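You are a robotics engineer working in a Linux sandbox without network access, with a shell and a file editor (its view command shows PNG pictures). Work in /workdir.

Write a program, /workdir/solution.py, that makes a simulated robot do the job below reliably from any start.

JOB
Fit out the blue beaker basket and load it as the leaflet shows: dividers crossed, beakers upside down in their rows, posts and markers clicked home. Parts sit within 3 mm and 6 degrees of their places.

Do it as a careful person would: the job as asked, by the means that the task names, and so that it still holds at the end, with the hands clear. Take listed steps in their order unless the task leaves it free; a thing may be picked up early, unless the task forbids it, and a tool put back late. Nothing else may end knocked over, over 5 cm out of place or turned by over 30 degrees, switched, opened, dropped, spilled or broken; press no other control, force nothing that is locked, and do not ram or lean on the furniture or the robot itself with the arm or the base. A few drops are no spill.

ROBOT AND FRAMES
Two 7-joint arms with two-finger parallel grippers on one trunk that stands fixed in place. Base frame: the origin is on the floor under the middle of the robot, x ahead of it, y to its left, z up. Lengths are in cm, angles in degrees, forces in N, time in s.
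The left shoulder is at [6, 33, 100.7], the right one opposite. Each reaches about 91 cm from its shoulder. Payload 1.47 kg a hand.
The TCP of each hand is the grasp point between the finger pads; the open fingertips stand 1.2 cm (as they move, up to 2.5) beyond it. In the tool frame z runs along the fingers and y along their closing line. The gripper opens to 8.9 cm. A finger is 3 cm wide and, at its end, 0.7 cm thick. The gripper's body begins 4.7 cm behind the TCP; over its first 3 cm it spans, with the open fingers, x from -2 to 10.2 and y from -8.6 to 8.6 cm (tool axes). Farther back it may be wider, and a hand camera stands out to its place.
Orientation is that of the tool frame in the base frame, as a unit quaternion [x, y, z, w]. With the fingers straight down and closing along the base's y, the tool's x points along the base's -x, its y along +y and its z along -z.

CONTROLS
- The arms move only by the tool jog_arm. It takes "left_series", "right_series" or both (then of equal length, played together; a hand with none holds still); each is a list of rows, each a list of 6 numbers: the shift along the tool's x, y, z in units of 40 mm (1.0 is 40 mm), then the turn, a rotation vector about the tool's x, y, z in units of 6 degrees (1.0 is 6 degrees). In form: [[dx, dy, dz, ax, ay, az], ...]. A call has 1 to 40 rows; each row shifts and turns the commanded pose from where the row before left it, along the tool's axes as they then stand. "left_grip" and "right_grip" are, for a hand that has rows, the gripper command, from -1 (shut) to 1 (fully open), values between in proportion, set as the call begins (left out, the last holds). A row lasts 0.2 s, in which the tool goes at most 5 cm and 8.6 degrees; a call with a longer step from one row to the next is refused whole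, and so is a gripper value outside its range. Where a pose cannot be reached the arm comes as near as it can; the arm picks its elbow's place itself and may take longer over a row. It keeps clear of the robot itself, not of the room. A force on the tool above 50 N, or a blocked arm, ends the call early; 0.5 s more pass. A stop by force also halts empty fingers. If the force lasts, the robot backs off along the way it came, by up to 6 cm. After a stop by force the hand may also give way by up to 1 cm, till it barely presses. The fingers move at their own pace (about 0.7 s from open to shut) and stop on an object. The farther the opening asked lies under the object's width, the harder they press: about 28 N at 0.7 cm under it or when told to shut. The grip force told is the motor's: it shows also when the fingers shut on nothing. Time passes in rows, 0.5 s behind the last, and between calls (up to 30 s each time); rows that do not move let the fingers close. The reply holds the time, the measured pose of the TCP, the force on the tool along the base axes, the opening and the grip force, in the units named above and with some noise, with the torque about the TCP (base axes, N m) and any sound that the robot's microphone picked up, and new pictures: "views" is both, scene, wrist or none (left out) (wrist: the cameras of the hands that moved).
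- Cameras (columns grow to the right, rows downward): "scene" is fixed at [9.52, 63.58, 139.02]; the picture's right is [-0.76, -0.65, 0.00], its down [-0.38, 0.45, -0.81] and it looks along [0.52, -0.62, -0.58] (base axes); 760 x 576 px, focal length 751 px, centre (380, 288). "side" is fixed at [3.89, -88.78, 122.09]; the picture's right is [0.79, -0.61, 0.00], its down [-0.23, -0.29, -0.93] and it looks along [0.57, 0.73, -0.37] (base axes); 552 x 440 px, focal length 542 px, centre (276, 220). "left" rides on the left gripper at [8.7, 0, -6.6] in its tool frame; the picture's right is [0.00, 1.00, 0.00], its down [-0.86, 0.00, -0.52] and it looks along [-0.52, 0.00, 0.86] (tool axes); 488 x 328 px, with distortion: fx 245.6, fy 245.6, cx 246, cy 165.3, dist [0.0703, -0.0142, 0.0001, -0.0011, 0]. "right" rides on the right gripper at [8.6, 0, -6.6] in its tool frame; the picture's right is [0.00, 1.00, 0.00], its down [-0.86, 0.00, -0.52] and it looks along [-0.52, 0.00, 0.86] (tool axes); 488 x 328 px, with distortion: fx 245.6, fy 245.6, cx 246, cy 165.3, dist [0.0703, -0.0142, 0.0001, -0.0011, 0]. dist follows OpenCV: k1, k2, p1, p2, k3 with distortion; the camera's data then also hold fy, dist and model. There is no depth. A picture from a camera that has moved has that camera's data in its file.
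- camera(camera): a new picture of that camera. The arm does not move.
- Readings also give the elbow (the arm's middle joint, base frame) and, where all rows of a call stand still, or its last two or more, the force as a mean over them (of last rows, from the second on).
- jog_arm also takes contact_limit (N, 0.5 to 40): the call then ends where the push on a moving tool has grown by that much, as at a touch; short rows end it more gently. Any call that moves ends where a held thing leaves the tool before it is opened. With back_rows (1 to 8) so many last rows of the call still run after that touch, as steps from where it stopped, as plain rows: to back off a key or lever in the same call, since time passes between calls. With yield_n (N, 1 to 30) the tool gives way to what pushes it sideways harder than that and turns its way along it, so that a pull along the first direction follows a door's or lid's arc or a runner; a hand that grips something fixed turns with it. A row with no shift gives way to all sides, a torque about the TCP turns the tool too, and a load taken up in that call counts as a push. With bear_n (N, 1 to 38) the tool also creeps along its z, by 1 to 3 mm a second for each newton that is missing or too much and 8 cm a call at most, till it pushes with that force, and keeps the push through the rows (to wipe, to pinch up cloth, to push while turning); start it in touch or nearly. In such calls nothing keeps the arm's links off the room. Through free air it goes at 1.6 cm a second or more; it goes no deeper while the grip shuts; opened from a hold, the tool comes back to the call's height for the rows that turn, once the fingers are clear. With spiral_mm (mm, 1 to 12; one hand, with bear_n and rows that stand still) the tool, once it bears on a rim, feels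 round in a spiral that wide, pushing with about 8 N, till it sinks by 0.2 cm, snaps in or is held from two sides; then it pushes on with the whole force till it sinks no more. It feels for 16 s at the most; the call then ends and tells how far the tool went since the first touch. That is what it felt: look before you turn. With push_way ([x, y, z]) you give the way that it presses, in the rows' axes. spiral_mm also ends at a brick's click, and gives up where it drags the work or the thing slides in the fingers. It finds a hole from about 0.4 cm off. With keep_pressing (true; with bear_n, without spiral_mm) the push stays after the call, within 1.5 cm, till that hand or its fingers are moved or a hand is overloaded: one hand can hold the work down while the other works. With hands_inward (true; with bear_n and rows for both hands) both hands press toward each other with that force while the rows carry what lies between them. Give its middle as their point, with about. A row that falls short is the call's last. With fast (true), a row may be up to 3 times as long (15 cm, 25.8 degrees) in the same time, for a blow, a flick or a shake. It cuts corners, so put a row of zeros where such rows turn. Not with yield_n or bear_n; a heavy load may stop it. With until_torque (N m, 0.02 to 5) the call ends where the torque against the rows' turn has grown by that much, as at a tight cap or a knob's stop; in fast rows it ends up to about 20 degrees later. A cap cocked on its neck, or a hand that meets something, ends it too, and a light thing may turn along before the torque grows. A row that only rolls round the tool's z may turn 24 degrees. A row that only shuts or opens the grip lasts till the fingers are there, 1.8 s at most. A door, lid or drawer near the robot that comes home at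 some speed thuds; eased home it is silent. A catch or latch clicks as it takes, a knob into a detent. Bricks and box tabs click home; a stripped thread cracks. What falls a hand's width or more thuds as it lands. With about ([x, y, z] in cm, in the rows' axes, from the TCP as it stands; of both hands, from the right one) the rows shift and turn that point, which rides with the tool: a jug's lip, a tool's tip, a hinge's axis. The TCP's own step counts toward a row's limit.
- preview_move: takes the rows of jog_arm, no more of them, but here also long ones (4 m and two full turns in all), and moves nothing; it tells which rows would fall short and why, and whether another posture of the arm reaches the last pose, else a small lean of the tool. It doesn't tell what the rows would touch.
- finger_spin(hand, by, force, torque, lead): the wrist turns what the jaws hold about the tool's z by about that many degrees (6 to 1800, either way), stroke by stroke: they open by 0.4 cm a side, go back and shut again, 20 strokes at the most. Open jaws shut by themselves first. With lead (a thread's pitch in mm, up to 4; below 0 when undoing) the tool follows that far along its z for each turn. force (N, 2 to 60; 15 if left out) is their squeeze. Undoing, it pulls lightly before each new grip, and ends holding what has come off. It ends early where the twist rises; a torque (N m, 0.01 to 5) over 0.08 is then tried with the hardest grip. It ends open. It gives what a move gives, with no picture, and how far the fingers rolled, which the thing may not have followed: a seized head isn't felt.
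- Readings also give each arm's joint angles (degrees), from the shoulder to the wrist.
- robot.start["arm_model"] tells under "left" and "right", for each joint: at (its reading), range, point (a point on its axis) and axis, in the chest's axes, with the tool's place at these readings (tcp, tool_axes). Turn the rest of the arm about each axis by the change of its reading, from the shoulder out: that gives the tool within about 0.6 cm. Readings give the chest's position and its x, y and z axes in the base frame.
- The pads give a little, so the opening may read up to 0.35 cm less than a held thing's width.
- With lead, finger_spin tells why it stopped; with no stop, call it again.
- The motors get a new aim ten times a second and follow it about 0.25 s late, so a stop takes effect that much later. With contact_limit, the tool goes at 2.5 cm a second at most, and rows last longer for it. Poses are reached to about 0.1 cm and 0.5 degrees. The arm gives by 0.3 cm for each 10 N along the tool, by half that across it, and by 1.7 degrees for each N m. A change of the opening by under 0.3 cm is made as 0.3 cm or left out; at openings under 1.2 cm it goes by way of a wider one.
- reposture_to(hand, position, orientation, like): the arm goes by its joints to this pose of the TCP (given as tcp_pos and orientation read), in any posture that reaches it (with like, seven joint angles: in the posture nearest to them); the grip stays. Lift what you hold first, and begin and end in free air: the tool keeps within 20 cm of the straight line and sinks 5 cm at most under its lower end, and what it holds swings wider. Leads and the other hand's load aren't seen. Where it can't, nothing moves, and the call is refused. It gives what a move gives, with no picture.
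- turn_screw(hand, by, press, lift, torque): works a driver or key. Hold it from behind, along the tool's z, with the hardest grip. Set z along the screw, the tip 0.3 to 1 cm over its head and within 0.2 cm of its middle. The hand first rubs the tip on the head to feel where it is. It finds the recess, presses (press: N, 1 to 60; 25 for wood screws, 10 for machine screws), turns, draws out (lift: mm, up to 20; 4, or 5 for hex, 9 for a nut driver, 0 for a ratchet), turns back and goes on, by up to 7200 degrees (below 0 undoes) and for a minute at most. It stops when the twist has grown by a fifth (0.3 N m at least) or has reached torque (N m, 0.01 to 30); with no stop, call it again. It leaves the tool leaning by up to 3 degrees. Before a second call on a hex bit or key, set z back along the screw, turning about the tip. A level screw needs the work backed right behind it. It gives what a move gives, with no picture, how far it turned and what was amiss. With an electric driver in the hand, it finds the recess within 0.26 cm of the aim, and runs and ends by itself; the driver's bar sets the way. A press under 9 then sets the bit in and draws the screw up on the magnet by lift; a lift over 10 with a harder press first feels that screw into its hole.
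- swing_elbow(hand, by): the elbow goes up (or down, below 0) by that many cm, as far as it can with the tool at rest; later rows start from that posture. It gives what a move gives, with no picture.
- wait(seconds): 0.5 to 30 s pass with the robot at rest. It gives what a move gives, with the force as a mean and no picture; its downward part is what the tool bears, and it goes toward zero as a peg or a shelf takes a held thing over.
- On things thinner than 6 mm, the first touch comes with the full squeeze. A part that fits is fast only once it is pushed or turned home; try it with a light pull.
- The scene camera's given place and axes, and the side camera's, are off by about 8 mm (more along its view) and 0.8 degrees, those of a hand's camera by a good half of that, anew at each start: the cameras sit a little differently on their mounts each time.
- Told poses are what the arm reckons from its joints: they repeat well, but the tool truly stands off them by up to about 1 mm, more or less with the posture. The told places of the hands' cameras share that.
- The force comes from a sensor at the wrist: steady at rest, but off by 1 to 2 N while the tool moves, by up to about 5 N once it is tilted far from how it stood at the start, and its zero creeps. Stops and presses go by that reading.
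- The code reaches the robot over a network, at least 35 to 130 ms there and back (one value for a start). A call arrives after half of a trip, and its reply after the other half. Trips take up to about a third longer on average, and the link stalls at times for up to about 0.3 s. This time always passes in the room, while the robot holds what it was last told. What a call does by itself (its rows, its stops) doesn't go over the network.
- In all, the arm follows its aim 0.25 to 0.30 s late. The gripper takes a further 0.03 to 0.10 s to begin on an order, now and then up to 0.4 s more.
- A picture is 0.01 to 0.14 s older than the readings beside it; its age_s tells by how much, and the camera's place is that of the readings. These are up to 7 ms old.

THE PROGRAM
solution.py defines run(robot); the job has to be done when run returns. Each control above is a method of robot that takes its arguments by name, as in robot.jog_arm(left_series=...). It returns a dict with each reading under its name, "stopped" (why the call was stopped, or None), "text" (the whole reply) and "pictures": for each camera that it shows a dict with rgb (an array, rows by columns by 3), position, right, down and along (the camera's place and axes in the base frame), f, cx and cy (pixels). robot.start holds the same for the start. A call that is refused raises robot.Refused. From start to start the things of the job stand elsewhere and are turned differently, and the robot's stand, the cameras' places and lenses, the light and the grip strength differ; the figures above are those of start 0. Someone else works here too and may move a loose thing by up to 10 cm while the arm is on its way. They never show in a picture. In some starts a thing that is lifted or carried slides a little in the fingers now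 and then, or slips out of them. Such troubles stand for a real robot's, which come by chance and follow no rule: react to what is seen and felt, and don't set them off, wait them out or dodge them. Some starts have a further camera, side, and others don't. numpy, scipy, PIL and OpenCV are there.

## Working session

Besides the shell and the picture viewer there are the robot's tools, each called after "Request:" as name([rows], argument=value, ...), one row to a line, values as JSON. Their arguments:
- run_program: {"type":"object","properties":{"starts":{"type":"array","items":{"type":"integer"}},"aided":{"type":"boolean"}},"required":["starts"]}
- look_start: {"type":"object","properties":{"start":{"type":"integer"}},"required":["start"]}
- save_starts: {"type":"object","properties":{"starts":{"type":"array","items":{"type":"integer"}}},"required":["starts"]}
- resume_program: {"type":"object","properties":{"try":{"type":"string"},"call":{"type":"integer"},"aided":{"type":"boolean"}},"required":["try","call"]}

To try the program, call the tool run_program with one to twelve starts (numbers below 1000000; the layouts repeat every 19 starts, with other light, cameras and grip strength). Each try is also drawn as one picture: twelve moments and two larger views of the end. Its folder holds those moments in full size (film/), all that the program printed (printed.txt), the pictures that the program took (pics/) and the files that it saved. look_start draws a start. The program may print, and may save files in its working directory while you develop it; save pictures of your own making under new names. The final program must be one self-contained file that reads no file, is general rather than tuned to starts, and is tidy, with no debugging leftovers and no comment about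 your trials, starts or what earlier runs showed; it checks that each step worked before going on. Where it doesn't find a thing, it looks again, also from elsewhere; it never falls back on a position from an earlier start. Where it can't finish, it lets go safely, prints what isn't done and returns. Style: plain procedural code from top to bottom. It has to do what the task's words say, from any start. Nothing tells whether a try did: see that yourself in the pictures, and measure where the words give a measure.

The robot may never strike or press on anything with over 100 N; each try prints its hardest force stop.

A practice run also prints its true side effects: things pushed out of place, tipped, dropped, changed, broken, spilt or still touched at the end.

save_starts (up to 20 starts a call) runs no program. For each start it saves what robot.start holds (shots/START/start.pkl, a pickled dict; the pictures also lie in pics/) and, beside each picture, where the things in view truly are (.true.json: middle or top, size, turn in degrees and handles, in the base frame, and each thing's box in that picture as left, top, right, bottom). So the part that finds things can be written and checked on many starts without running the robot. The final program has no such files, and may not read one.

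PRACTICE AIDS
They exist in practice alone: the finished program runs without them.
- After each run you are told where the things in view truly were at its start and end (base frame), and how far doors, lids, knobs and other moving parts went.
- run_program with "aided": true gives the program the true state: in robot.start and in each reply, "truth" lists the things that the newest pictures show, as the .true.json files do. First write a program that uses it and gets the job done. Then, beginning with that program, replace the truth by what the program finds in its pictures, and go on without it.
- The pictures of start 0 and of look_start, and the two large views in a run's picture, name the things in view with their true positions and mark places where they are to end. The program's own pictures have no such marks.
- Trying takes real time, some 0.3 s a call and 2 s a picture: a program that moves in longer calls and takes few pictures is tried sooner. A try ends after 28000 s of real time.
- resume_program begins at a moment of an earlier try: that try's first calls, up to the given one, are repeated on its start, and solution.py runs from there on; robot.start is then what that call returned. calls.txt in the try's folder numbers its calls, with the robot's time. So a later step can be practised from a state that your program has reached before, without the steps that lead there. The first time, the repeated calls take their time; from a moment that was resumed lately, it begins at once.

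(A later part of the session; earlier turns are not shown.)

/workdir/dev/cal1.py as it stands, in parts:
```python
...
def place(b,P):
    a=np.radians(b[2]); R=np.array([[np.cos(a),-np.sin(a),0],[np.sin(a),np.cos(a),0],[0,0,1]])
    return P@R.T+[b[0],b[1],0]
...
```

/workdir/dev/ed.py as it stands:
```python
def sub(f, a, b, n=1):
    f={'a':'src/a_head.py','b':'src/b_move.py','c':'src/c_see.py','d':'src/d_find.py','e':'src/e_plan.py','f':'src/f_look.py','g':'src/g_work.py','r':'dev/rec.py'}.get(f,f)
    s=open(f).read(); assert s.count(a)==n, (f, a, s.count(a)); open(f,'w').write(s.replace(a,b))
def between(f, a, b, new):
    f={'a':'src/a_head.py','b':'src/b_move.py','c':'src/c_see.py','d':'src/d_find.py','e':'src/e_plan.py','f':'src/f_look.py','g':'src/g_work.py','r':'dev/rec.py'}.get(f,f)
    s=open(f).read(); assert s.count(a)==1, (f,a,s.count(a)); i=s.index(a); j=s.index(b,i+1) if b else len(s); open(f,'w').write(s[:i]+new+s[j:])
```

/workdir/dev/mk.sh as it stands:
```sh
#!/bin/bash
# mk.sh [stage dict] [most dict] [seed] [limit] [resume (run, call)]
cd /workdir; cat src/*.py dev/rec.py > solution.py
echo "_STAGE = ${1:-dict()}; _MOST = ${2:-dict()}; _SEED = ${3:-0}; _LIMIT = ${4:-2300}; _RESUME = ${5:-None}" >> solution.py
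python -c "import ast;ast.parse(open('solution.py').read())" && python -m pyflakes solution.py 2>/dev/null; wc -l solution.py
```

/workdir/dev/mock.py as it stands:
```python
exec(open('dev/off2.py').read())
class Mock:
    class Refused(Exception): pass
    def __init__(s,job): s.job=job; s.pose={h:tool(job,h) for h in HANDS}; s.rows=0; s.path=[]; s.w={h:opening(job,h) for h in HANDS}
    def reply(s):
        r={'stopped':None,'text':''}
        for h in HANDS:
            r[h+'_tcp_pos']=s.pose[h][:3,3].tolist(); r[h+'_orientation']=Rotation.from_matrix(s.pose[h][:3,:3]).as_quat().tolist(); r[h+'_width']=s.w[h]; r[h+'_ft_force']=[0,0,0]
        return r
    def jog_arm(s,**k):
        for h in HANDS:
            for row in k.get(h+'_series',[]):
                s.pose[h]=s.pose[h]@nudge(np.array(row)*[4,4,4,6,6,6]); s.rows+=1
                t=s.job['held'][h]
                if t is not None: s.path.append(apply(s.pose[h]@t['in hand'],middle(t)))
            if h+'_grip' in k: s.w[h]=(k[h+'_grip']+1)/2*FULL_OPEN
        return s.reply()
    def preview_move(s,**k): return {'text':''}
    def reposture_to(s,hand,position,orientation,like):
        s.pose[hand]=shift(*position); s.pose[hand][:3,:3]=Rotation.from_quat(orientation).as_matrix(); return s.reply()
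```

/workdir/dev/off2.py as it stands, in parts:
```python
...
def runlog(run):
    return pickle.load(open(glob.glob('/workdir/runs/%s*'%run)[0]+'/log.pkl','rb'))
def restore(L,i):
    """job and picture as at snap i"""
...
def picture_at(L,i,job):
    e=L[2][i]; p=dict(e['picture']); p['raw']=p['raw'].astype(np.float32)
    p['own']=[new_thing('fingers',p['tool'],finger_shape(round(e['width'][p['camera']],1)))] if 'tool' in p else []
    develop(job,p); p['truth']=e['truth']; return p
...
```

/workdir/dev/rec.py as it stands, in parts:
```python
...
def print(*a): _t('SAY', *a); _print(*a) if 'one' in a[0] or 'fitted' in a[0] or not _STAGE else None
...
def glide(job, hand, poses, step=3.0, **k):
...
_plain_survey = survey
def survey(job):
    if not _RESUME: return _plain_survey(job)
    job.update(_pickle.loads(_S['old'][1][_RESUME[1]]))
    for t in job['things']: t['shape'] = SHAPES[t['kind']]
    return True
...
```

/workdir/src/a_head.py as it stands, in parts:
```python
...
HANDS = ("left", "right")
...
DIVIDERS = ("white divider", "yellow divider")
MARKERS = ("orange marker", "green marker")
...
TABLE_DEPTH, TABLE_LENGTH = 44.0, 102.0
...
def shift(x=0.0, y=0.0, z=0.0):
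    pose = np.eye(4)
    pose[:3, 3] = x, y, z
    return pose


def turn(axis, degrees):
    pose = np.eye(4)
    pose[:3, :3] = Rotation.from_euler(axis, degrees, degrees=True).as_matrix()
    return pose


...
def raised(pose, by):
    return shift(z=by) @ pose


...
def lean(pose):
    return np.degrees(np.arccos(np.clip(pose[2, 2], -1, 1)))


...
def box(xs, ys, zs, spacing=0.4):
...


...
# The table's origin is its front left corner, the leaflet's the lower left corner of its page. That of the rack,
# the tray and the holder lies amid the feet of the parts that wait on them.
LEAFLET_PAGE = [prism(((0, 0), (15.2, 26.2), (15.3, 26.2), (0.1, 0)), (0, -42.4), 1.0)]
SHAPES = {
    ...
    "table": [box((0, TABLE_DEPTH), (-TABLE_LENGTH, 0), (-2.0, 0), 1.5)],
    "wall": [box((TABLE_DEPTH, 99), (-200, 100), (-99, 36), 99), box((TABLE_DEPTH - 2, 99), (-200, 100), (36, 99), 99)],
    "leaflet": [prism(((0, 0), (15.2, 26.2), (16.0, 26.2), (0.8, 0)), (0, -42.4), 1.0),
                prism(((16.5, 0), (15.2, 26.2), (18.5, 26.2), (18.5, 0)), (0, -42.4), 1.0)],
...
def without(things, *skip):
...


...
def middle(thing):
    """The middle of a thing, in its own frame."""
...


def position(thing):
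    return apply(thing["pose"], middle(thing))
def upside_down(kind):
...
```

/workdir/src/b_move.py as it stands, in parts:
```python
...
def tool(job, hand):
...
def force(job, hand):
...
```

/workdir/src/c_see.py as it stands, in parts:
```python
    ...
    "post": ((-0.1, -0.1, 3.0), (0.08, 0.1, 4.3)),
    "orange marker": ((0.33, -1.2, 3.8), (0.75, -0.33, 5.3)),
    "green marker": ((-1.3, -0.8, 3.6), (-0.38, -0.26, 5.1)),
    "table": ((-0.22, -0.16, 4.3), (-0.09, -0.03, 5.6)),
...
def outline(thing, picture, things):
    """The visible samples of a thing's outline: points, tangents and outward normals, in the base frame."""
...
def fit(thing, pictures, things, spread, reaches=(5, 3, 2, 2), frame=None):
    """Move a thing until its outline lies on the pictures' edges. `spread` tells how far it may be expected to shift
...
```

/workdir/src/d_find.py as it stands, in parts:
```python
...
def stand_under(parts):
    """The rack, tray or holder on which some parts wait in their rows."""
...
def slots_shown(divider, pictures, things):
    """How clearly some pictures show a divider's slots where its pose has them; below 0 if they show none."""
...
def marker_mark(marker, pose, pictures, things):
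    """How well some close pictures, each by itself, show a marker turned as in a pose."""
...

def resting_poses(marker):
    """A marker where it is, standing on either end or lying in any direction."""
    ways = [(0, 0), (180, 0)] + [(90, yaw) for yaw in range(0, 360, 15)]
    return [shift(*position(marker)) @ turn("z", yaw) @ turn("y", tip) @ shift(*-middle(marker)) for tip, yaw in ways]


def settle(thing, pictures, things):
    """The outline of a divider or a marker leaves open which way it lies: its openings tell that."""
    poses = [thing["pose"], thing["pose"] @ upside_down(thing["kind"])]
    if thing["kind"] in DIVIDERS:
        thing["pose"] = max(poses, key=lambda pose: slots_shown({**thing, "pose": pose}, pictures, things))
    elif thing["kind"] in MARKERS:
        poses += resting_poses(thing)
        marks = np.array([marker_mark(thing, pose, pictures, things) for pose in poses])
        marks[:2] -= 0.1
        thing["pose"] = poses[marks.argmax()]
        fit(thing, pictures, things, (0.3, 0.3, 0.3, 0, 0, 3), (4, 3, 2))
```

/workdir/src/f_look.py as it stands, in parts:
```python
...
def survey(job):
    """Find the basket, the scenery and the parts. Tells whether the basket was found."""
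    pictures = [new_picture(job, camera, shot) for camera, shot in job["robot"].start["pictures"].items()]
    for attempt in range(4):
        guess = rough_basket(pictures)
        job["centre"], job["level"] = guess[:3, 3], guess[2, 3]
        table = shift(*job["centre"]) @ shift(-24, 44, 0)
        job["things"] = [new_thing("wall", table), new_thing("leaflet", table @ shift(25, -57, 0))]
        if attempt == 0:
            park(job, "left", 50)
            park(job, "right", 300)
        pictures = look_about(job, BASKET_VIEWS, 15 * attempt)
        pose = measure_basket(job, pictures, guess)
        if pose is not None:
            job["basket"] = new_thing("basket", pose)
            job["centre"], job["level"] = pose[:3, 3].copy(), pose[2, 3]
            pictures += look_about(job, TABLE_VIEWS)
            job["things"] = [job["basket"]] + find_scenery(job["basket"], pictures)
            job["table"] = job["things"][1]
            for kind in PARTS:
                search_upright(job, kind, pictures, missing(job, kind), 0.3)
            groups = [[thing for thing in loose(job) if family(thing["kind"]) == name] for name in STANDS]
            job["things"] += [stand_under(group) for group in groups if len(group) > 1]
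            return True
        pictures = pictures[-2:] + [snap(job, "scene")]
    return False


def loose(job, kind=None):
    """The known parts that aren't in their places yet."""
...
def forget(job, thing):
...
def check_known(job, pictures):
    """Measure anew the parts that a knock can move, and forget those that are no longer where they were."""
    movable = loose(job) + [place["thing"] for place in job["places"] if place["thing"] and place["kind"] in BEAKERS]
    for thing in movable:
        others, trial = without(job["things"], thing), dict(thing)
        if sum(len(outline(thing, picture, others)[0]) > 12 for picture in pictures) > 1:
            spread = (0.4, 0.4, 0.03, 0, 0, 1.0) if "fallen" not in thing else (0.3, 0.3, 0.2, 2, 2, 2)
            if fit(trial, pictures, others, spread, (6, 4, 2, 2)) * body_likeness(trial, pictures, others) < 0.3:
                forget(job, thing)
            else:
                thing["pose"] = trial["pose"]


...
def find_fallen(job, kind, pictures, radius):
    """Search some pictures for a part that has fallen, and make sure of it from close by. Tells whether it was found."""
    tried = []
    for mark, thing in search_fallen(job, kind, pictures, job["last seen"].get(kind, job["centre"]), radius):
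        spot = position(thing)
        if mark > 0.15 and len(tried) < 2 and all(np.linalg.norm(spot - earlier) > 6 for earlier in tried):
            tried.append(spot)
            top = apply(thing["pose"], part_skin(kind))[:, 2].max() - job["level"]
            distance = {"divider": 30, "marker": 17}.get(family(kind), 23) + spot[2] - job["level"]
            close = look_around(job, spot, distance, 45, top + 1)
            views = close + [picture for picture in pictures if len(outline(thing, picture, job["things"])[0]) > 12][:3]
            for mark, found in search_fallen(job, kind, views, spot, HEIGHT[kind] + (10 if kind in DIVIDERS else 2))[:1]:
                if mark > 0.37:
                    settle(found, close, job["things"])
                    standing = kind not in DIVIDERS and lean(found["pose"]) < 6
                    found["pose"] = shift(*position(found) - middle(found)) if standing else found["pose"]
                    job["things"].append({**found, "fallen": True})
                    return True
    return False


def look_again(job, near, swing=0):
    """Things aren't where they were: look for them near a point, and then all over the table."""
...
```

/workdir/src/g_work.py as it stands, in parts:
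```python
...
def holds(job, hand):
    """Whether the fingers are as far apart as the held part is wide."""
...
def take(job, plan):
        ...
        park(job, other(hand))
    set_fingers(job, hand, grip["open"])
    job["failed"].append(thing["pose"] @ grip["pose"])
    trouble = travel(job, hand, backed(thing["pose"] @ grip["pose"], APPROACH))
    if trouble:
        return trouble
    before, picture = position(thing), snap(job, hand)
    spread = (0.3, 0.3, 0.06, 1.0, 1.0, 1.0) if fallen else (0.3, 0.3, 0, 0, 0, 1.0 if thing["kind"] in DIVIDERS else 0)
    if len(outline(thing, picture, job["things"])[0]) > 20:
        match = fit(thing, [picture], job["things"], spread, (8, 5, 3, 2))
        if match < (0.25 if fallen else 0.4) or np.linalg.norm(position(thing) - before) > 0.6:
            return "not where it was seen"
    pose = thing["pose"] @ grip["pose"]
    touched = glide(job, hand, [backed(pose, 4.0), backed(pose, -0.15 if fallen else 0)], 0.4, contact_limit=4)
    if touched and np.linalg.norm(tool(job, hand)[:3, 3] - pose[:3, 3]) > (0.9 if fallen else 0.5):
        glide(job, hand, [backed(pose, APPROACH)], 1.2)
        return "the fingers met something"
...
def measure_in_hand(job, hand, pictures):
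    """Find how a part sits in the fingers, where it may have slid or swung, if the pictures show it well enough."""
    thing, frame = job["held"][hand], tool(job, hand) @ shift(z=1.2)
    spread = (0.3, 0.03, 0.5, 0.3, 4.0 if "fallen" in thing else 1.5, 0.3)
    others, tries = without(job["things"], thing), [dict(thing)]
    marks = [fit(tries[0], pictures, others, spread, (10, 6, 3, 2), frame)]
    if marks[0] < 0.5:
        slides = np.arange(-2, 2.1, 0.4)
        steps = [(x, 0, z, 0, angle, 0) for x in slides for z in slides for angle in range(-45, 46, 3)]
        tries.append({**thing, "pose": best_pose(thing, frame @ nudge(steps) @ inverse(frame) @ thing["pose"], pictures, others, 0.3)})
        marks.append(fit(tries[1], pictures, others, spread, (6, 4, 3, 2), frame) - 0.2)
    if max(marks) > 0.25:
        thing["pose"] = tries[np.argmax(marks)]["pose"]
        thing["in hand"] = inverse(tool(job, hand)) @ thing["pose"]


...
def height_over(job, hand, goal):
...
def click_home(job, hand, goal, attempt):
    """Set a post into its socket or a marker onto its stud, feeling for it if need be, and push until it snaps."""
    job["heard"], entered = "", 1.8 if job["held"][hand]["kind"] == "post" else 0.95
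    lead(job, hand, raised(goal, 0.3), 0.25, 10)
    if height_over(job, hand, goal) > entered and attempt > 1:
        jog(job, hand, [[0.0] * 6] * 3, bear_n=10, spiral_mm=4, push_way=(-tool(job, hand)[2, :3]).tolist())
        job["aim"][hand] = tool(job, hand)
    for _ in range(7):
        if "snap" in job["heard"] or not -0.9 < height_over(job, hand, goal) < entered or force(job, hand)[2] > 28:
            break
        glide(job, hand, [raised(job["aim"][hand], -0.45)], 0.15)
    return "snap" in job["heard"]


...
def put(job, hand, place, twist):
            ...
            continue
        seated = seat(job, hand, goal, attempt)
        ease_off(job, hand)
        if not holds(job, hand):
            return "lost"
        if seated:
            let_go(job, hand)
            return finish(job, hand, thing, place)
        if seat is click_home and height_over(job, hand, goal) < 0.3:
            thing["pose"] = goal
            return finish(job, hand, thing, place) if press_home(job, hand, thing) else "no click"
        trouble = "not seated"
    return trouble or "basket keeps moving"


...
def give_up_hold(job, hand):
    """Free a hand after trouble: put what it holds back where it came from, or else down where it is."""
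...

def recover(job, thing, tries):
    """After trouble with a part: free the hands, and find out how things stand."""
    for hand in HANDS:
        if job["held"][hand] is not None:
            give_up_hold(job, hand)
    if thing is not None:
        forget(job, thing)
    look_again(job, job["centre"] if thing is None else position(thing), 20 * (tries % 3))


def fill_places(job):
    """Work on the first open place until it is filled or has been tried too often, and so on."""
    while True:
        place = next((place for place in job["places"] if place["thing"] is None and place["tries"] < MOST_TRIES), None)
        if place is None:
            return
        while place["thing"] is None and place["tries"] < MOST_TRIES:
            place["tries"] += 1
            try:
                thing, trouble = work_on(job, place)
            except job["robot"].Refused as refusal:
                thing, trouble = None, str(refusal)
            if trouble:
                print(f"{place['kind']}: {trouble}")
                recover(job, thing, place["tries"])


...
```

```bash
cd /workdir; cp -r src old/src_014; python - <<'E'
exec(open('dev/ed.py').read())
sub('a','''    "wall": [box((TABLE_DEPTH, 99), (-200, 100), (-99, 36), 99), box((TABLE_DEPTH - 2, 99), (-200, 100), (36, 99), 99)],
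''','''    "wall": [box((TABLE_DEPTH - out, 99), ys, zs, 99) for out, ys, zs in
             ((0, (-200, 100), (-99, 36)), (2, (-200, 100), (36, 99)), (6, (8, 100), (-99, 99)))],
''')
sub('a','''the tray and the holder lies amid the feet of the parts that wait on them.
''','''the tray and the holder lies amid the feet of the parts that wait on them. The wall includes its fittings and,
# left of the table, a door's handle.
''')
sub('c','(0.33, -1.2, 3.8)','(0.33, -1.2, 3.0)')
sub('c','(-1.3, -0.8, 3.6)','(-1.3, -0.8, 2.7)')
between('d','def resting_poses(marker):',None,'''def settle(thing, pictures, things):
    """The outline of a divider or a marker leaves open which way it lies: its openings tell that. A marker may stand
    on either end, lie in any direction or, less likely, be propped up on something."""
    if thing["kind"] in DIVIDERS:
        poses = [thing["pose"], thing["pose"] @ upside_down(thing["kind"])]
        thing["pose"] = max(poses, key=lambda pose: slots_shown({**thing, "pose": pose}, pictures, things))
    elif thing["kind"] in MARKERS:
        ways = [(0, 0), (180, 0), *itertools.product((90,), range(0, 360, 15)), *itertools.product((25, 55, 125, 155), range(0, 360, 30))]
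        poses = [shift(*position(thing)) @ turn("z", yaw) @ turn("y", tip) @ shift(*-middle(thing)) for tip, yaw in ways]
        propped = np.array([tip % 90 > 0 for tip, _ in ways])
        best = np.argmax([marker_mark(thing, pose, pictures, things) for pose in poses] - 0.06 * propped)
        thing["pose"] = poses[best]
        fit(thing, pictures, things, (0.3, 0.3, 0.3, 8 * propped[best], 8 * propped[best], 3), (4, 3, 2))


def showing(thing, pictures, things, least):
    """The pictures that show more than some samples of a thing's outline."""
    return [picture for picture in pictures if len(outline(thing, picture, things)[0]) > least]
''')
sub('f','''            job["things"] += [stand_under(group) for group in groups if len(group) > 1]
''','''            job["things"] += [stand_under(group) for group in groups if len(group) > 1]
            for marker in [thing for thing in loose(job) if thing["kind"] in MARKERS]:
                if not stands_upright(marker, pictures, without(job["things"], marker)):
                    forget(job, marker)
''')
sub('f','''def survey(job):''','''def stands_upright(marker, pictures, things):
    """Whether the pictures bear out that a marker stands on its open end. If not, it needs a closer look."""
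    trial, views = dict(marker), showing(marker, pictures, things, 30)
    if len(views) > 1:
        settle(trial, views, things)
    return len(views) > 1 and lean(trial["pose"]) < 6


def survey(job):''')
sub('f','''if sum(len(outline(thing, picture, others)[0]) > 12 for picture in pictures) > 1:''','''if len(showing(thing, pictures, others, 12)) > 1:''')
sub('f','''close + [picture for picture in pictures if len(outline(thing, picture, job["things"])[0]) > 12][:3]''','''close + showing(thing, pictures, job["things"], 12)[:3]''')
sub('g','''    if len(outline(thing, picture, job["things"])[0]) > 20:''','''    if showing(thing, [picture], job["things"], 20):''')
between('g','''    thing, frame = job["held"][hand], tool(job, hand) @ shift(z=1.2)''','''    others, tries = without''','''    thing, frame = job["held"][hand], tool(job, hand) @ shift(z=1.2)
    frame = frame @ turn("y", np.degrees(np.arctan2(frame[2, 0], frame[2, 2])))
    loosely = (0.3, 0.03, 0.4, 0.3, 4.0 if "fallen" in thing else 1.5, 0.3)
    spread = loosely if "fallen" in thing or len(pictures) > 1 else (0.05, 0.03, 0.2, 0.3, 0.6, 0.3)
''')
sub('g','''marks.append(fit(tries[1], pictures, others, spread, (6, 4, 3, 2), frame) - 0.2)''','''marks.append(fit(tries[1], pictures, others, loosely, (6, 4, 3, 2), frame) - 0.2)''')
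sub('g','''else 0.95
''','''else 0.9
''')
sub('g','''        if "snap" in job["heard"] or not -0.9 < height_over(job, hand, goal) < entered or force(job, hand)[2] > 28:
            break
        glide(job, hand, [raised(job["aim"][hand], -0.45)], 0.15)
''','''        going_in = holds(job, hand) and -0.9 < height_over(job, hand, goal) < entered
        if "snap" in job["heard"] or not going_in or force(job, hand)[2] > 28:
            break
        glide(job, hand, [raised(job["aim"][hand], -0.45)], 0.15)
''')
sub('g','''        if seat is click_home and height_over(job, hand, goal) < 0.3:''','''        if seat is click_home and attempt > 1 and height_over(job, hand, goal) < 0.3:''')
between('g','def recover(job, thing, tries):','def fill_places','''def recover(job, thing, place):
    """After trouble with a part: free the hands, and find out how things stand."""
    for hand in HANDS:
        if job["held"][hand] is not None:
            give_up_hold(job, hand)
    if thing is not None:
        forget(job, thing)
    look_again(job, job["last seen"].get((thing or place)["kind"], job["centre"]), 20 * (place["tries"] % 3))


''')
sub('g','''recover(job, thing, place["tries"])''','''recover(job, thing, place)''')
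E
cat > dev/u13.py <<'E'
exec(open('dev/off2.py').read())
for d in sorted(glob.glob('runs/01[0134]_*')):
    run=d[5:]
    try: L=runlog(run); job,p=restore(L,11)
    except Exception as e: print(run,e); continue
    pics=[picture_at(L,i,job) for i in range(11)]; out=[]
    for kind in MARKERS:
        t=[t for t in job['things'] if t['kind']==kind][0]; o=without(job['things'],t)
        t0=time.time(); views=showing(t,pics,o,30); tt=dict(t); settle(tt,views,o)
        out.append('%s %d lean %.0f %s t%.1f'%(kind[:3],len(views),lean(tt['pose']),position(tt).round(1),time.time()-t0))
    print(run,int(run[9:])%19,*out)
E
python dev/u13.py
```

```text
010_start19 0 ora 3 lean 0 [43.8  3.8 75.3] t1.7 gre 4 lean 0 [43.5 15.7 75.9] t2.0
010_start30 11 ora 2 lean 0 [48.3 40.7 75. ] t1.1 gre 6 lean 24 [56.8 24.6 75.4] t3.2
010_start35 16 ora 4 lean 0 [32.4  0.3 75.1] t2.2 gre 4 lean 0 [33.5 10.5 75.1] t2.2
010_start37 18 ora 2 lean 0 [23.3 31.3 75. ] t1.2 gre 2 lean 0 [22.8  1.2 75.3] t1.2
011_start30 11 ora 2 lean 0 [48.2 40.6 75.2] t1.1 gre 6 lean 25 [56.8 24.6 75.5] t3.5
011_start35 16 ora 3 lean 0 [32.3  0.2 75.1] t1.7 gre 4 lean 0 [33.6 10.4 75.2] t2.2
011_start40 2 ora 3 lean 0 [37.4 38.3 75.1] t1.7 gre 4 lean 0 [38.7 10.  75.2] t2.3
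011_start41 3 ora 4 lean 0 [34.1 19.7 75.2] t2.2 gre 4 lean 0 [34.  13.9 75.2] t2.4
011_start45 7 ora 3 lean 0 [42.8  2.6 75. ] t1.7 gre 2 lean 0 [42.9 42.  75.4] t1.2
011_start47 9 ora 3 lean 0 [31.6 42.  75. ] t1.8 gre 8 lean 90 [42.7 30.7 75.1] t4.8
013_start14 list index out of range
013_start18 list index out of range
013_start2 list index out of range
013_start3 list index out of range
013_start7 list index out of range
013_start9 list index out of range
014_start14 14 ora 5 lean 0 [39.9 21.6 75.7] t2.9 gre 3 lean 0 [37.2 32.1 75.2] t1.8
014_start18 18 ora 2 lean 0 [23.2 31.5 74.6] t1.2 gre 2 lean 0 [22.9  1.2 75.3] t1.2
014_start2 2 ora 2 lean 0 [37.2 38.3 75.1] t1.2 gre 3 lean 0 [38.7 10.  75.1] t1.7
014_start3 3 ora 4 lean 0 [34.  19.7 75.1] t2.2 gre 4 lean 0 [34.  13.9 75.1] t2.4
014_start7 7 ora 3 lean 0 [42.9  2.6 75.2] t1.8 gre 2 lean 0 [42.9 42.  75.1] t1.2
014_start9 9 ora 2 lean 0 [31.5 41.8 75.2] t1.2 gre 6 lean 90 [42.6 30.6 75.1] t3.6
```

```bash
cd /workdir; timeout 560 python dev/m1.py 2>&1 | tail -8 | cut -c1-200; dev/mk.sh
```

```text
011_start45 80 post None None rows 16 inset 10.2..34.9 min 10.2  zmax 6.0 t 0.1
011_start45 82 post None None rows 27 inset 8.7..9.5 min 8.7  zmax 7.6 t 0.8
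011_start45 85 post None None rows 9 inset 10.4..8.9 min 8.9  zmax 6.0 t 0.1
011_start45 87 orange marker None None rows 8 inset 4.7..8.5 min 4.7  zmax 7.0 t 2.5
011_start45 89 green marker None None rows 16 inset 3.8..8.2 min 3.8  zmax 7.0 t 2.4
011_start45 115 steel beaker None None rows 4 inset 14.4..14.2 min 14.2  zmax 7.6 t 0.4
011_start45 148 white beaker None None rows 4 inset 22.2..22.4 min 22.2  zmax 7.7 t 0.3
011_start45 155 steel beaker None None rows 4 inset 14.4..14.1 min 14.1  zmax 7.6 t 0.4
2132 solution.py
```

Request:
run_program(starts=[66,68,74,75,4,8], aided=true)

```text
start 66: the program ran to its end; ended at 980 s after 575 calls; force stops 0; side effects: none; picture: runs/015_start66/film.png
truly, at the start (base frame, cm): beaker basket middle [51.8, 10.0, 76.2], turned -90.0 degrees; yellow divider middle [48.0, -23.9, 77.3], turned -105.0 degrees; white divider middle [44.1, -22.9, 77.3], turned -105.0 degrees; yellow divider middle [40.3, -21.8, 77.3], turned -105.0 degrees; white divider middle [36.4, -20.8, 77.3], turned -105.0 degrees; red beaker middle [57.6, 39.5, 79.2], turned 90.0 degrees; red beaker middle [48.4, 48.0, 79.2], turned 90.0 degrees; red beaker middle [66.8, 31.0, 79.2], turned 90.0 degrees; white beaker middle [48.4, 31.0, 78.7], turned 90.0 degrees; white beaker middle [66.8, 48.0, 78.7], turned 90.0 degrees; white beaker middle [57.6, 48.0, 78.7], turned 90.0 degrees; steel beaker middle [66.8, 39.5, 78.2], turned 90.0 degrees; steel beaker middle [57.6, 31.0, 78.2], turned 90.0 degrees; steel beaker middle [48.4, 39.5, 78.2], turned 90.0 degrees; stacking post middle [37.7, 49.5, 79.1], turned 90.0 degrees; stacking post middle [37.7, 45.3, 79.1], turned 90.0 degrees
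truly, at the end (base frame, cm): beaker basket middle [52.3, 10.1, 76.2], turned -90.0 degrees; yellow divider middle [52.7, 6.2, 77.2], turned 0.0 degrees; white divider middle [56.7, 10.1, 77.2], turned -90.0 degrees; yellow divider middle [52.7, 14.1, 77.2], turned 0.0 degrees; white divider middle [48.7, 10.1, 77.2], turned -90.0 degrees; red beaker middle [60.7, 2.0, 79.3], turned 50.0 degrees; red beaker middle [60.7, 18.1, 79.3], turned 59.0 degrees; red beaker middle [60.7, 10.1, 79.3], turned 71.0 degrees; white beaker middle [52.6, 2.1, 78.8], turned 60.0 degrees; white beaker middle [52.8, 18.2, 78.8], turned 60.0 degrees; white beaker middle [52.7, 10.2, 78.8], turned 50.0 degrees; steel beaker middle [44.7, 18.3, 78.3], turned 70.0 degrees; steel beaker middle [44.6, 2.2, 78.3], turned 53.0 degrees; steel beaker middle [44.6, 10.3, 78.3], turned 50.0 degrees; stacking post middle [39.6, 23.3, 80.5], turned 50.0 degrees; stacking post middle [39.4, -3.0, 80.5], turned 19.0 degrees
green marker: not found
green marker: laid down
The basket is fitted out and loaded.
err mm 1111101112222--11
cpu 70 real 844 pics 92

start 68: the program ran to its end; ended at 1055 s after 603 calls; force stops 0; side effects: none; picture: runs/015_start68/film.png
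truly, at the start (base frame, cm): beaker basket middle [66.8, 0.0, 76.2], turned -90.0 degrees; yellow divider middle [63.4, -37.9, 77.3], turned -98.0 degrees; white divider middle [59.4, -37.3, 77.3], turned -98.0 degrees; yellow divider middle [55.5, -36.7, 77.3], turned -98.0 degrees; white divider middle [51.5, -36.2, 77.3], turned -98.0 degrees; red beaker middle [73.1, 28.5, 79.2], turned 90.0 degrees; red beaker middle [64.0, 37.1, 79.2], turned 90.0 degrees; red beaker middle [82.3, 20.0, 79.2], turned 90.0 degrees; white beaker middle [63.9, 20.1, 78.7], turned 90.0 degrees; white beaker middle [82.4, 37.0, 78.7], turned 90.0 degrees; white beaker middle [73.2, 37.0, 78.7], turned 90.0 degrees; steel beaker middle [82.3, 28.5, 78.2], turned 90.0 degrees; steel beaker middle [73.1, 20.0, 78.2], turned 90.0 degrees; steel beaker middle [63.9, 28.6, 78.2], turned 90.0 degrees; stacking post middle [52.7, 39.5, 79.1], turned 90.0 degrees; stacking post middle [52.7, 35.3, 79.1], turned 90.0 degrees
truly, at the end (base frame, cm): beaker basket middle [67.2, 0.0, 76.2], turned -90.0 degrees; yellow divider middle [67.6, -4.0, 77.2], turned 0.0 degrees; white divider middle [71.6, 0.0, 77.2], turned -90.0 degrees; yellow divider middle [67.5, 4.0, 77.2], turned 0.0 degrees; white divider middle [63.6, 0.0, 77.2], turned -90.0 degrees; red beaker middle [75.6, -7.9, 79.3], turned 60.0 degrees; red beaker middle [75.6, 0.0, 79.3], turned 60.0 degrees; red beaker middle [75.5, 8.1, 79.3], turned 80.0 degrees; white beaker middle [67.4, -8.0, 78.8], turned 70.0 degrees; white beaker middle [67.6, 8.0, 78.8], turned 71.0 degrees; white beaker middle [67.5, 0.0, 78.8], turned 60.0 degrees; steel beaker middle [59.5, 8.2, 78.3], turned 70.0 degrees; steel beaker middle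 [59.6, -8.0, 78.3], turned 60.0 degrees; steel beaker middle [59.6, 0.0, 78.3], turned 60.0 degrees; stacking post middle [54.4, 13.1, 80.5], turned 60.0 degrees; stacking post middle [54.5, -13.2, 80.5], turned 41.0 degrees
orange marker: not found
The basket is fitted out and loaded.
err mm 0100201211111--11
cpu 57 real 921 pics 92

start 74: the program ran to its end; ended at 2169 s after 1123 calls; force stops 2, the hardest at 58 N; side effects: divider board tipped; divider board on the floor; picture: runs/015_start74/film.png
truly, at the start (base frame, cm): beaker basket middle [61.8, -5.0, 76.2], turned -90.0 degrees; yellow divider middle [59.2, -40.9, 77.3], turned -90.0 degrees; white divider middle [55.2, -40.9, 77.3], turned -90.0 degrees; yellow divider middle [51.2, -40.9, 77.3], turned -90.0 degrees; white divider middle [47.2, -40.9, 77.3], turned -90.0 degrees; red beaker middle [66.6, 23.8, 79.2], turned 92.0 degrees; red beaker middle [57.1, 32.0, 79.2], turned 92.0 degrees; red beaker middle [76.0, 15.7, 79.2], turned 92.0 degrees; white beaker middle [57.7, 15.0, 78.7], turned 92.0 degrees; white beaker middle [75.5, 32.7, 78.7], turned 92.0 degrees; white beaker middle [66.3, 32.3, 78.7], turned 92.0 degrees; steel beaker middle [75.8, 24.2, 78.2], turned 92.0 degrees; steel beaker middle [66.9, 15.4, 78.2], turned 92.0 degrees; steel beaker middle [57.4, 23.5, 78.2], turned 92.0 degrees; stacking post middle [47.7, 34.5, 79.1], turned 90.0 degrees; stacking post middle [47.7, 30.3, 79.1], turned 90.0 degrees
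truly, at the end (base frame, cm): beaker basket middle [63.8, -4.4, 76.2], turned -88.0 degrees; yellow divider middle [64.2, -8.4, 77.2], turned 2.0 degrees; white divider middle [68.1, -4.3, 77.2], turned -88.0 degrees; yellow divider middle [64.0, -0.4, 77.2], turned 2.0 degrees; white divider middle [60.0, -4.5, 77.2], turned -88.0 degrees; red beaker middle [72.2, -4.1, 79.3], turned 74.0 degrees; red beaker middle [71.9, 4.0, 79.3], turned 64.0 degrees; red beaker middle [72.3, -12.1, 79.3], turned 73.0 degrees; white beaker middle [64.4, -12.5, 78.8], turned 81.0 degrees; white beaker middle [63.7, 3.7, 78.8], turned 113.0 degrees; white beaker middle [64.1, -4.3, 78.8], turned 64.0 degrees; steel beaker middle [55.8, 3.4, 78.3], turned 95.0 degrees; steel beaker middle [56.2, -12.7, 78.3], turned 64.0 degrees; steel beaker middle [56.1, -4.7, 78.3], turned 64.0 degrees; stacking post middle [50.5, 8.3, 80.5], turned 63.0 degrees; stacking post middle [51.4, -18.0, 80.5], turned 41.0 degrees
yellow divider: lost
green marker: out of reach
green marker: out of reach
green marker: out of reach
green marker: out of reach
green marker: out of reach
green marker: out of reach
green marker: out of reach
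green marker: out of reach
red beaker: not found
Not done: green marker
err mm 1210211112200--10
cpu 247 real 1763 pics 214

start 75: the program ran to its end; ended at 1200 s after 746 calls; force stops 0; side effects: none; picture: runs/015_start75/film.png
truly, at the start (base frame, cm): beaker basket middle [40.8, -4.2, 76.2], turned -90.0 degrees; yellow divider middle [40.8, -39.5, 77.3], turned -84.0 degrees; white divider middle [36.8, -39.9, 77.3], turned -84.0 degrees; yellow divider middle [32.8, -40.3, 77.3], turned -84.0 degrees; white divider middle [28.8, -40.7, 77.3], turned -84.0 degrees; red beaker middle [49.5, 24.4, 79.2], turned 90.0 degrees; red beaker middle [40.3, 32.9, 79.2], turned 90.0 degrees; red beaker middle [58.7, 15.9, 79.2], turned 90.0 degrees; white beaker middle [40.3, 15.9, 78.7], turned 90.0 degrees; white beaker middle [58.7, 32.9, 78.7], turned 90.0 degrees; white beaker middle [49.5, 32.9, 78.7], turned 90.0 degrees; steel beaker middle [58.7, 24.4, 78.2], turned 90.0 degrees; steel beaker middle [49.5, 15.9, 78.2], turned 90.0 degrees; steel beaker middle [40.3, 24.4, 78.2], turned 90.0 degrees; stacking post middle [27.7, 34.5, 79.1], turned 90.0 degrees; stacking post middle [27.7, 30.3, 79.1], turned 90.0 degrees
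truly, at the end (base frame, cm): beaker basket middle [41.0, -3.8, 76.2], turned -90.0 degrees; yellow divider middle [41.3, -7.9, 77.2], turned 0.0 degrees; white divider middle [45.3, -3.8, 77.2], turned -90.0 degrees; yellow divider middle [41.3, 0.2, 77.2], turned 0.0 degrees; white divider middle [37.3, -3.8, 77.2], turned -90.0 degrees; red beaker middle [49.3, -11.9, 79.3], turned 61.0 degrees; red beaker middle [49.4, -3.8, 79.3], turned 49.0 degrees; red beaker middle [49.3, 4.2, 79.3], turned 90.0 degrees; white beaker middle [41.4, -11.9, 78.8], turned 60.0 degrees; white beaker middle [41.4, 4.3, 78.8], turned -88.0 degrees; white beaker middle [41.3, -3.9, 78.8], turned 39.0 degrees; steel beaker middle [33.4, 4.2, 78.3], turned -20.0 degrees; steel beaker middle [33.3, -11.9, 78.3], turned 79.0 degrees; steel beaker middle [33.2, -3.9, 78.3], turned 49.0 degrees; stacking post middle [28.2, 9.3, 80.5], turned 80.0 degrees; stacking post middle [28.2, -17.0, 80.5], turned 50.0 degrees
white beaker: not where it was seen
orange marker: the fingers met something
orange marker: no clear way within reach
The basket is fitted out and loaded.
err mm 1011101111011--11
cpu 90 real 1017 pics 121

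start 4: the program ran to its end; ended at 717 s after 460 calls; force stops 0; side effects: none; picture: runs/015_start4/film.png
truly, at the start (base frame, cm): beaker basket middle [51.8, 5.0, 76.2], turned -90.0 degrees; yellow divider middle [47.1, -26.9, 77.3], turned -89.0 degrees; white divider middle [43.1, -26.9, 77.3], turned -89.0 degrees; yellow divider middle [39.1, -27.0, 77.3], turned -89.0 degrees; white divider middle [35.1, -27.0, 77.3], turned -89.0 degrees; red beaker middle [57.1, 34.2, 79.2], turned 92.0 degrees; red beaker middle [47.6, 42.3, 79.2], turned 92.0 degrees; red beaker middle [66.6, 26.1, 79.2], turned 92.0 degrees; white beaker middle [48.3, 25.3, 78.7], turned 92.0 degrees; white beaker middle [65.9, 43.1, 78.7], turned 92.0 degrees; white beaker middle [56.7, 42.7, 78.7], turned 92.0 degrees; steel beaker middle [66.3, 34.6, 78.2], turned 92.0 degrees; steel beaker middle [57.5, 25.7, 78.2], turned 92.0 degrees; steel beaker middle [47.9, 33.8, 78.2], turned 92.0 degrees; stacking post middle [37.7, 44.5, 79.1], turned 90.0 degrees; stacking post middle [37.7, 40.3, 79.1], turned 90.0 degrees
truly, at the end (base frame, cm): beaker basket middle [51.8, 4.7, 76.2], turned -90.0 degrees; yellow divider middle [52.2, 0.6, 77.2], turned 0.0 degrees; white divider middle [56.2, 4.7, 77.2], turned -90.0 degrees; yellow divider middle [52.1, 8.7, 77.2], turned 0.0 degrees; white divider middle [48.2, 4.7, 77.2], turned -90.0 degrees; red beaker middle [60.2, 4.7, 79.3], turned 63.0 degrees; red beaker middle [60.2, 12.7, 79.3], turned 62.0 degrees; red beaker middle [60.2, -3.3, 79.3], turned 63.0 degrees; white beaker middle [52.2, -3.4, 78.8], turned 63.0 degrees; white beaker middle [52.2, 12.7, 78.8], turned 63.0 degrees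; white beaker middle [52.2, 4.7, 78.8], turned 52.0 degrees; steel beaker middle [44.1, 12.6, 78.3], turned 63.0 degrees; steel beaker middle [44.1, -3.4, 78.3], turned 54.0 degrees; steel beaker middle [44.1, 4.7, 78.3], turned 53.0 degrees; stacking post middle [65.3, -8.5, 80.5], turned 71.0 degrees; stacking post middle [38.9, 17.8, 80.5], turned 50.0 degrees
The basket is fitted out and loaded.
err mm 01101011110021--1
cpu 45 real 671 pics 68

start 8: the program ran to its end; ended at 716 s after 456 calls; force stops 0; side effects: none; picture: runs/015_start8/film.png
truly, at the start (base frame, cm): beaker basket middle [51.8, 5.0, 76.2], turned -90.0 degrees; yellow divider middle [49.0, -23.8, 77.3], turned -88.0 degrees; white divider middle [45.0, -23.9, 77.3], turned -88.0 degrees; yellow divider middle [41.0, -24.0, 77.3], turned -88.0 degrees; white divider middle [37.0, -24.1, 77.3], turned -88.0 degrees; red beaker middle [57.8, 34.4, 79.2], turned 90.0 degrees; red beaker middle [48.6, 42.9, 79.2], turned 90.0 degrees; red beaker middle [67.0, 25.9, 79.2], turned 90.0 degrees; white beaker middle [48.6, 25.9, 78.7], turned 90.0 degrees; white beaker middle [67.0, 42.9, 78.7], turned 90.0 degrees; white beaker middle [57.8, 42.9, 78.7], turned 90.0 degrees; steel beaker middle [67.0, 34.4, 78.2], turned 90.0 degrees; steel beaker middle [57.8, 25.9, 78.2], turned 90.0 degrees; steel beaker middle [48.6, 34.4, 78.2], turned 90.0 degrees; stacking post middle [37.7, 44.9, 79.1], turned 88.0 degrees; stacking post middle [37.5, 40.7, 79.1], turned 88.0 degrees
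truly, at the end (base frame, cm): beaker basket middle [52.0, 4.9, 76.2], turned -90.0 degrees; yellow divider middle [52.3, 0.9, 77.2], turned 0.0 degrees; white divider middle [56.3, 4.9, 77.2], turned -90.0 degrees; yellow divider middle [52.3, 8.9, 77.2], turned 0.0 degrees; white divider middle [48.3, 4.9, 77.2], turned -90.0 degrees; red beaker middle [60.4, -3.1, 79.3], turned 51.0 degrees; red beaker middle [60.3, 5.0, 79.3], turned 49.0 degrees; red beaker middle [60.3, 13.1, 79.3], turned 80.0 degrees; white beaker middle [52.3, -3.1, 78.8], turned 60.0 degrees; white beaker middle [52.3, 12.9, 78.8], turned 60.0 degrees; white beaker middle [52.3, 5.0, 78.8], turned 50.0 degrees; steel beaker middle [44.2, 13.0, 78.3], turned 70.0 degrees; steel beaker middle [44.3, -3.1, 78.3], turned 51.0 degrees; steel beaker middle [44.3, 4.9, 78.3], turned 50.0 degrees; stacking post middle [39.1, 18.1, 80.5], turned 38.0 degrees; stacking post middle [39.2, -8.2, 80.5], turned 18.0 degrees
The basket is fitted out and loaded.
err mm 1111122111101--11
cpu 47 real 664 pics 70
```

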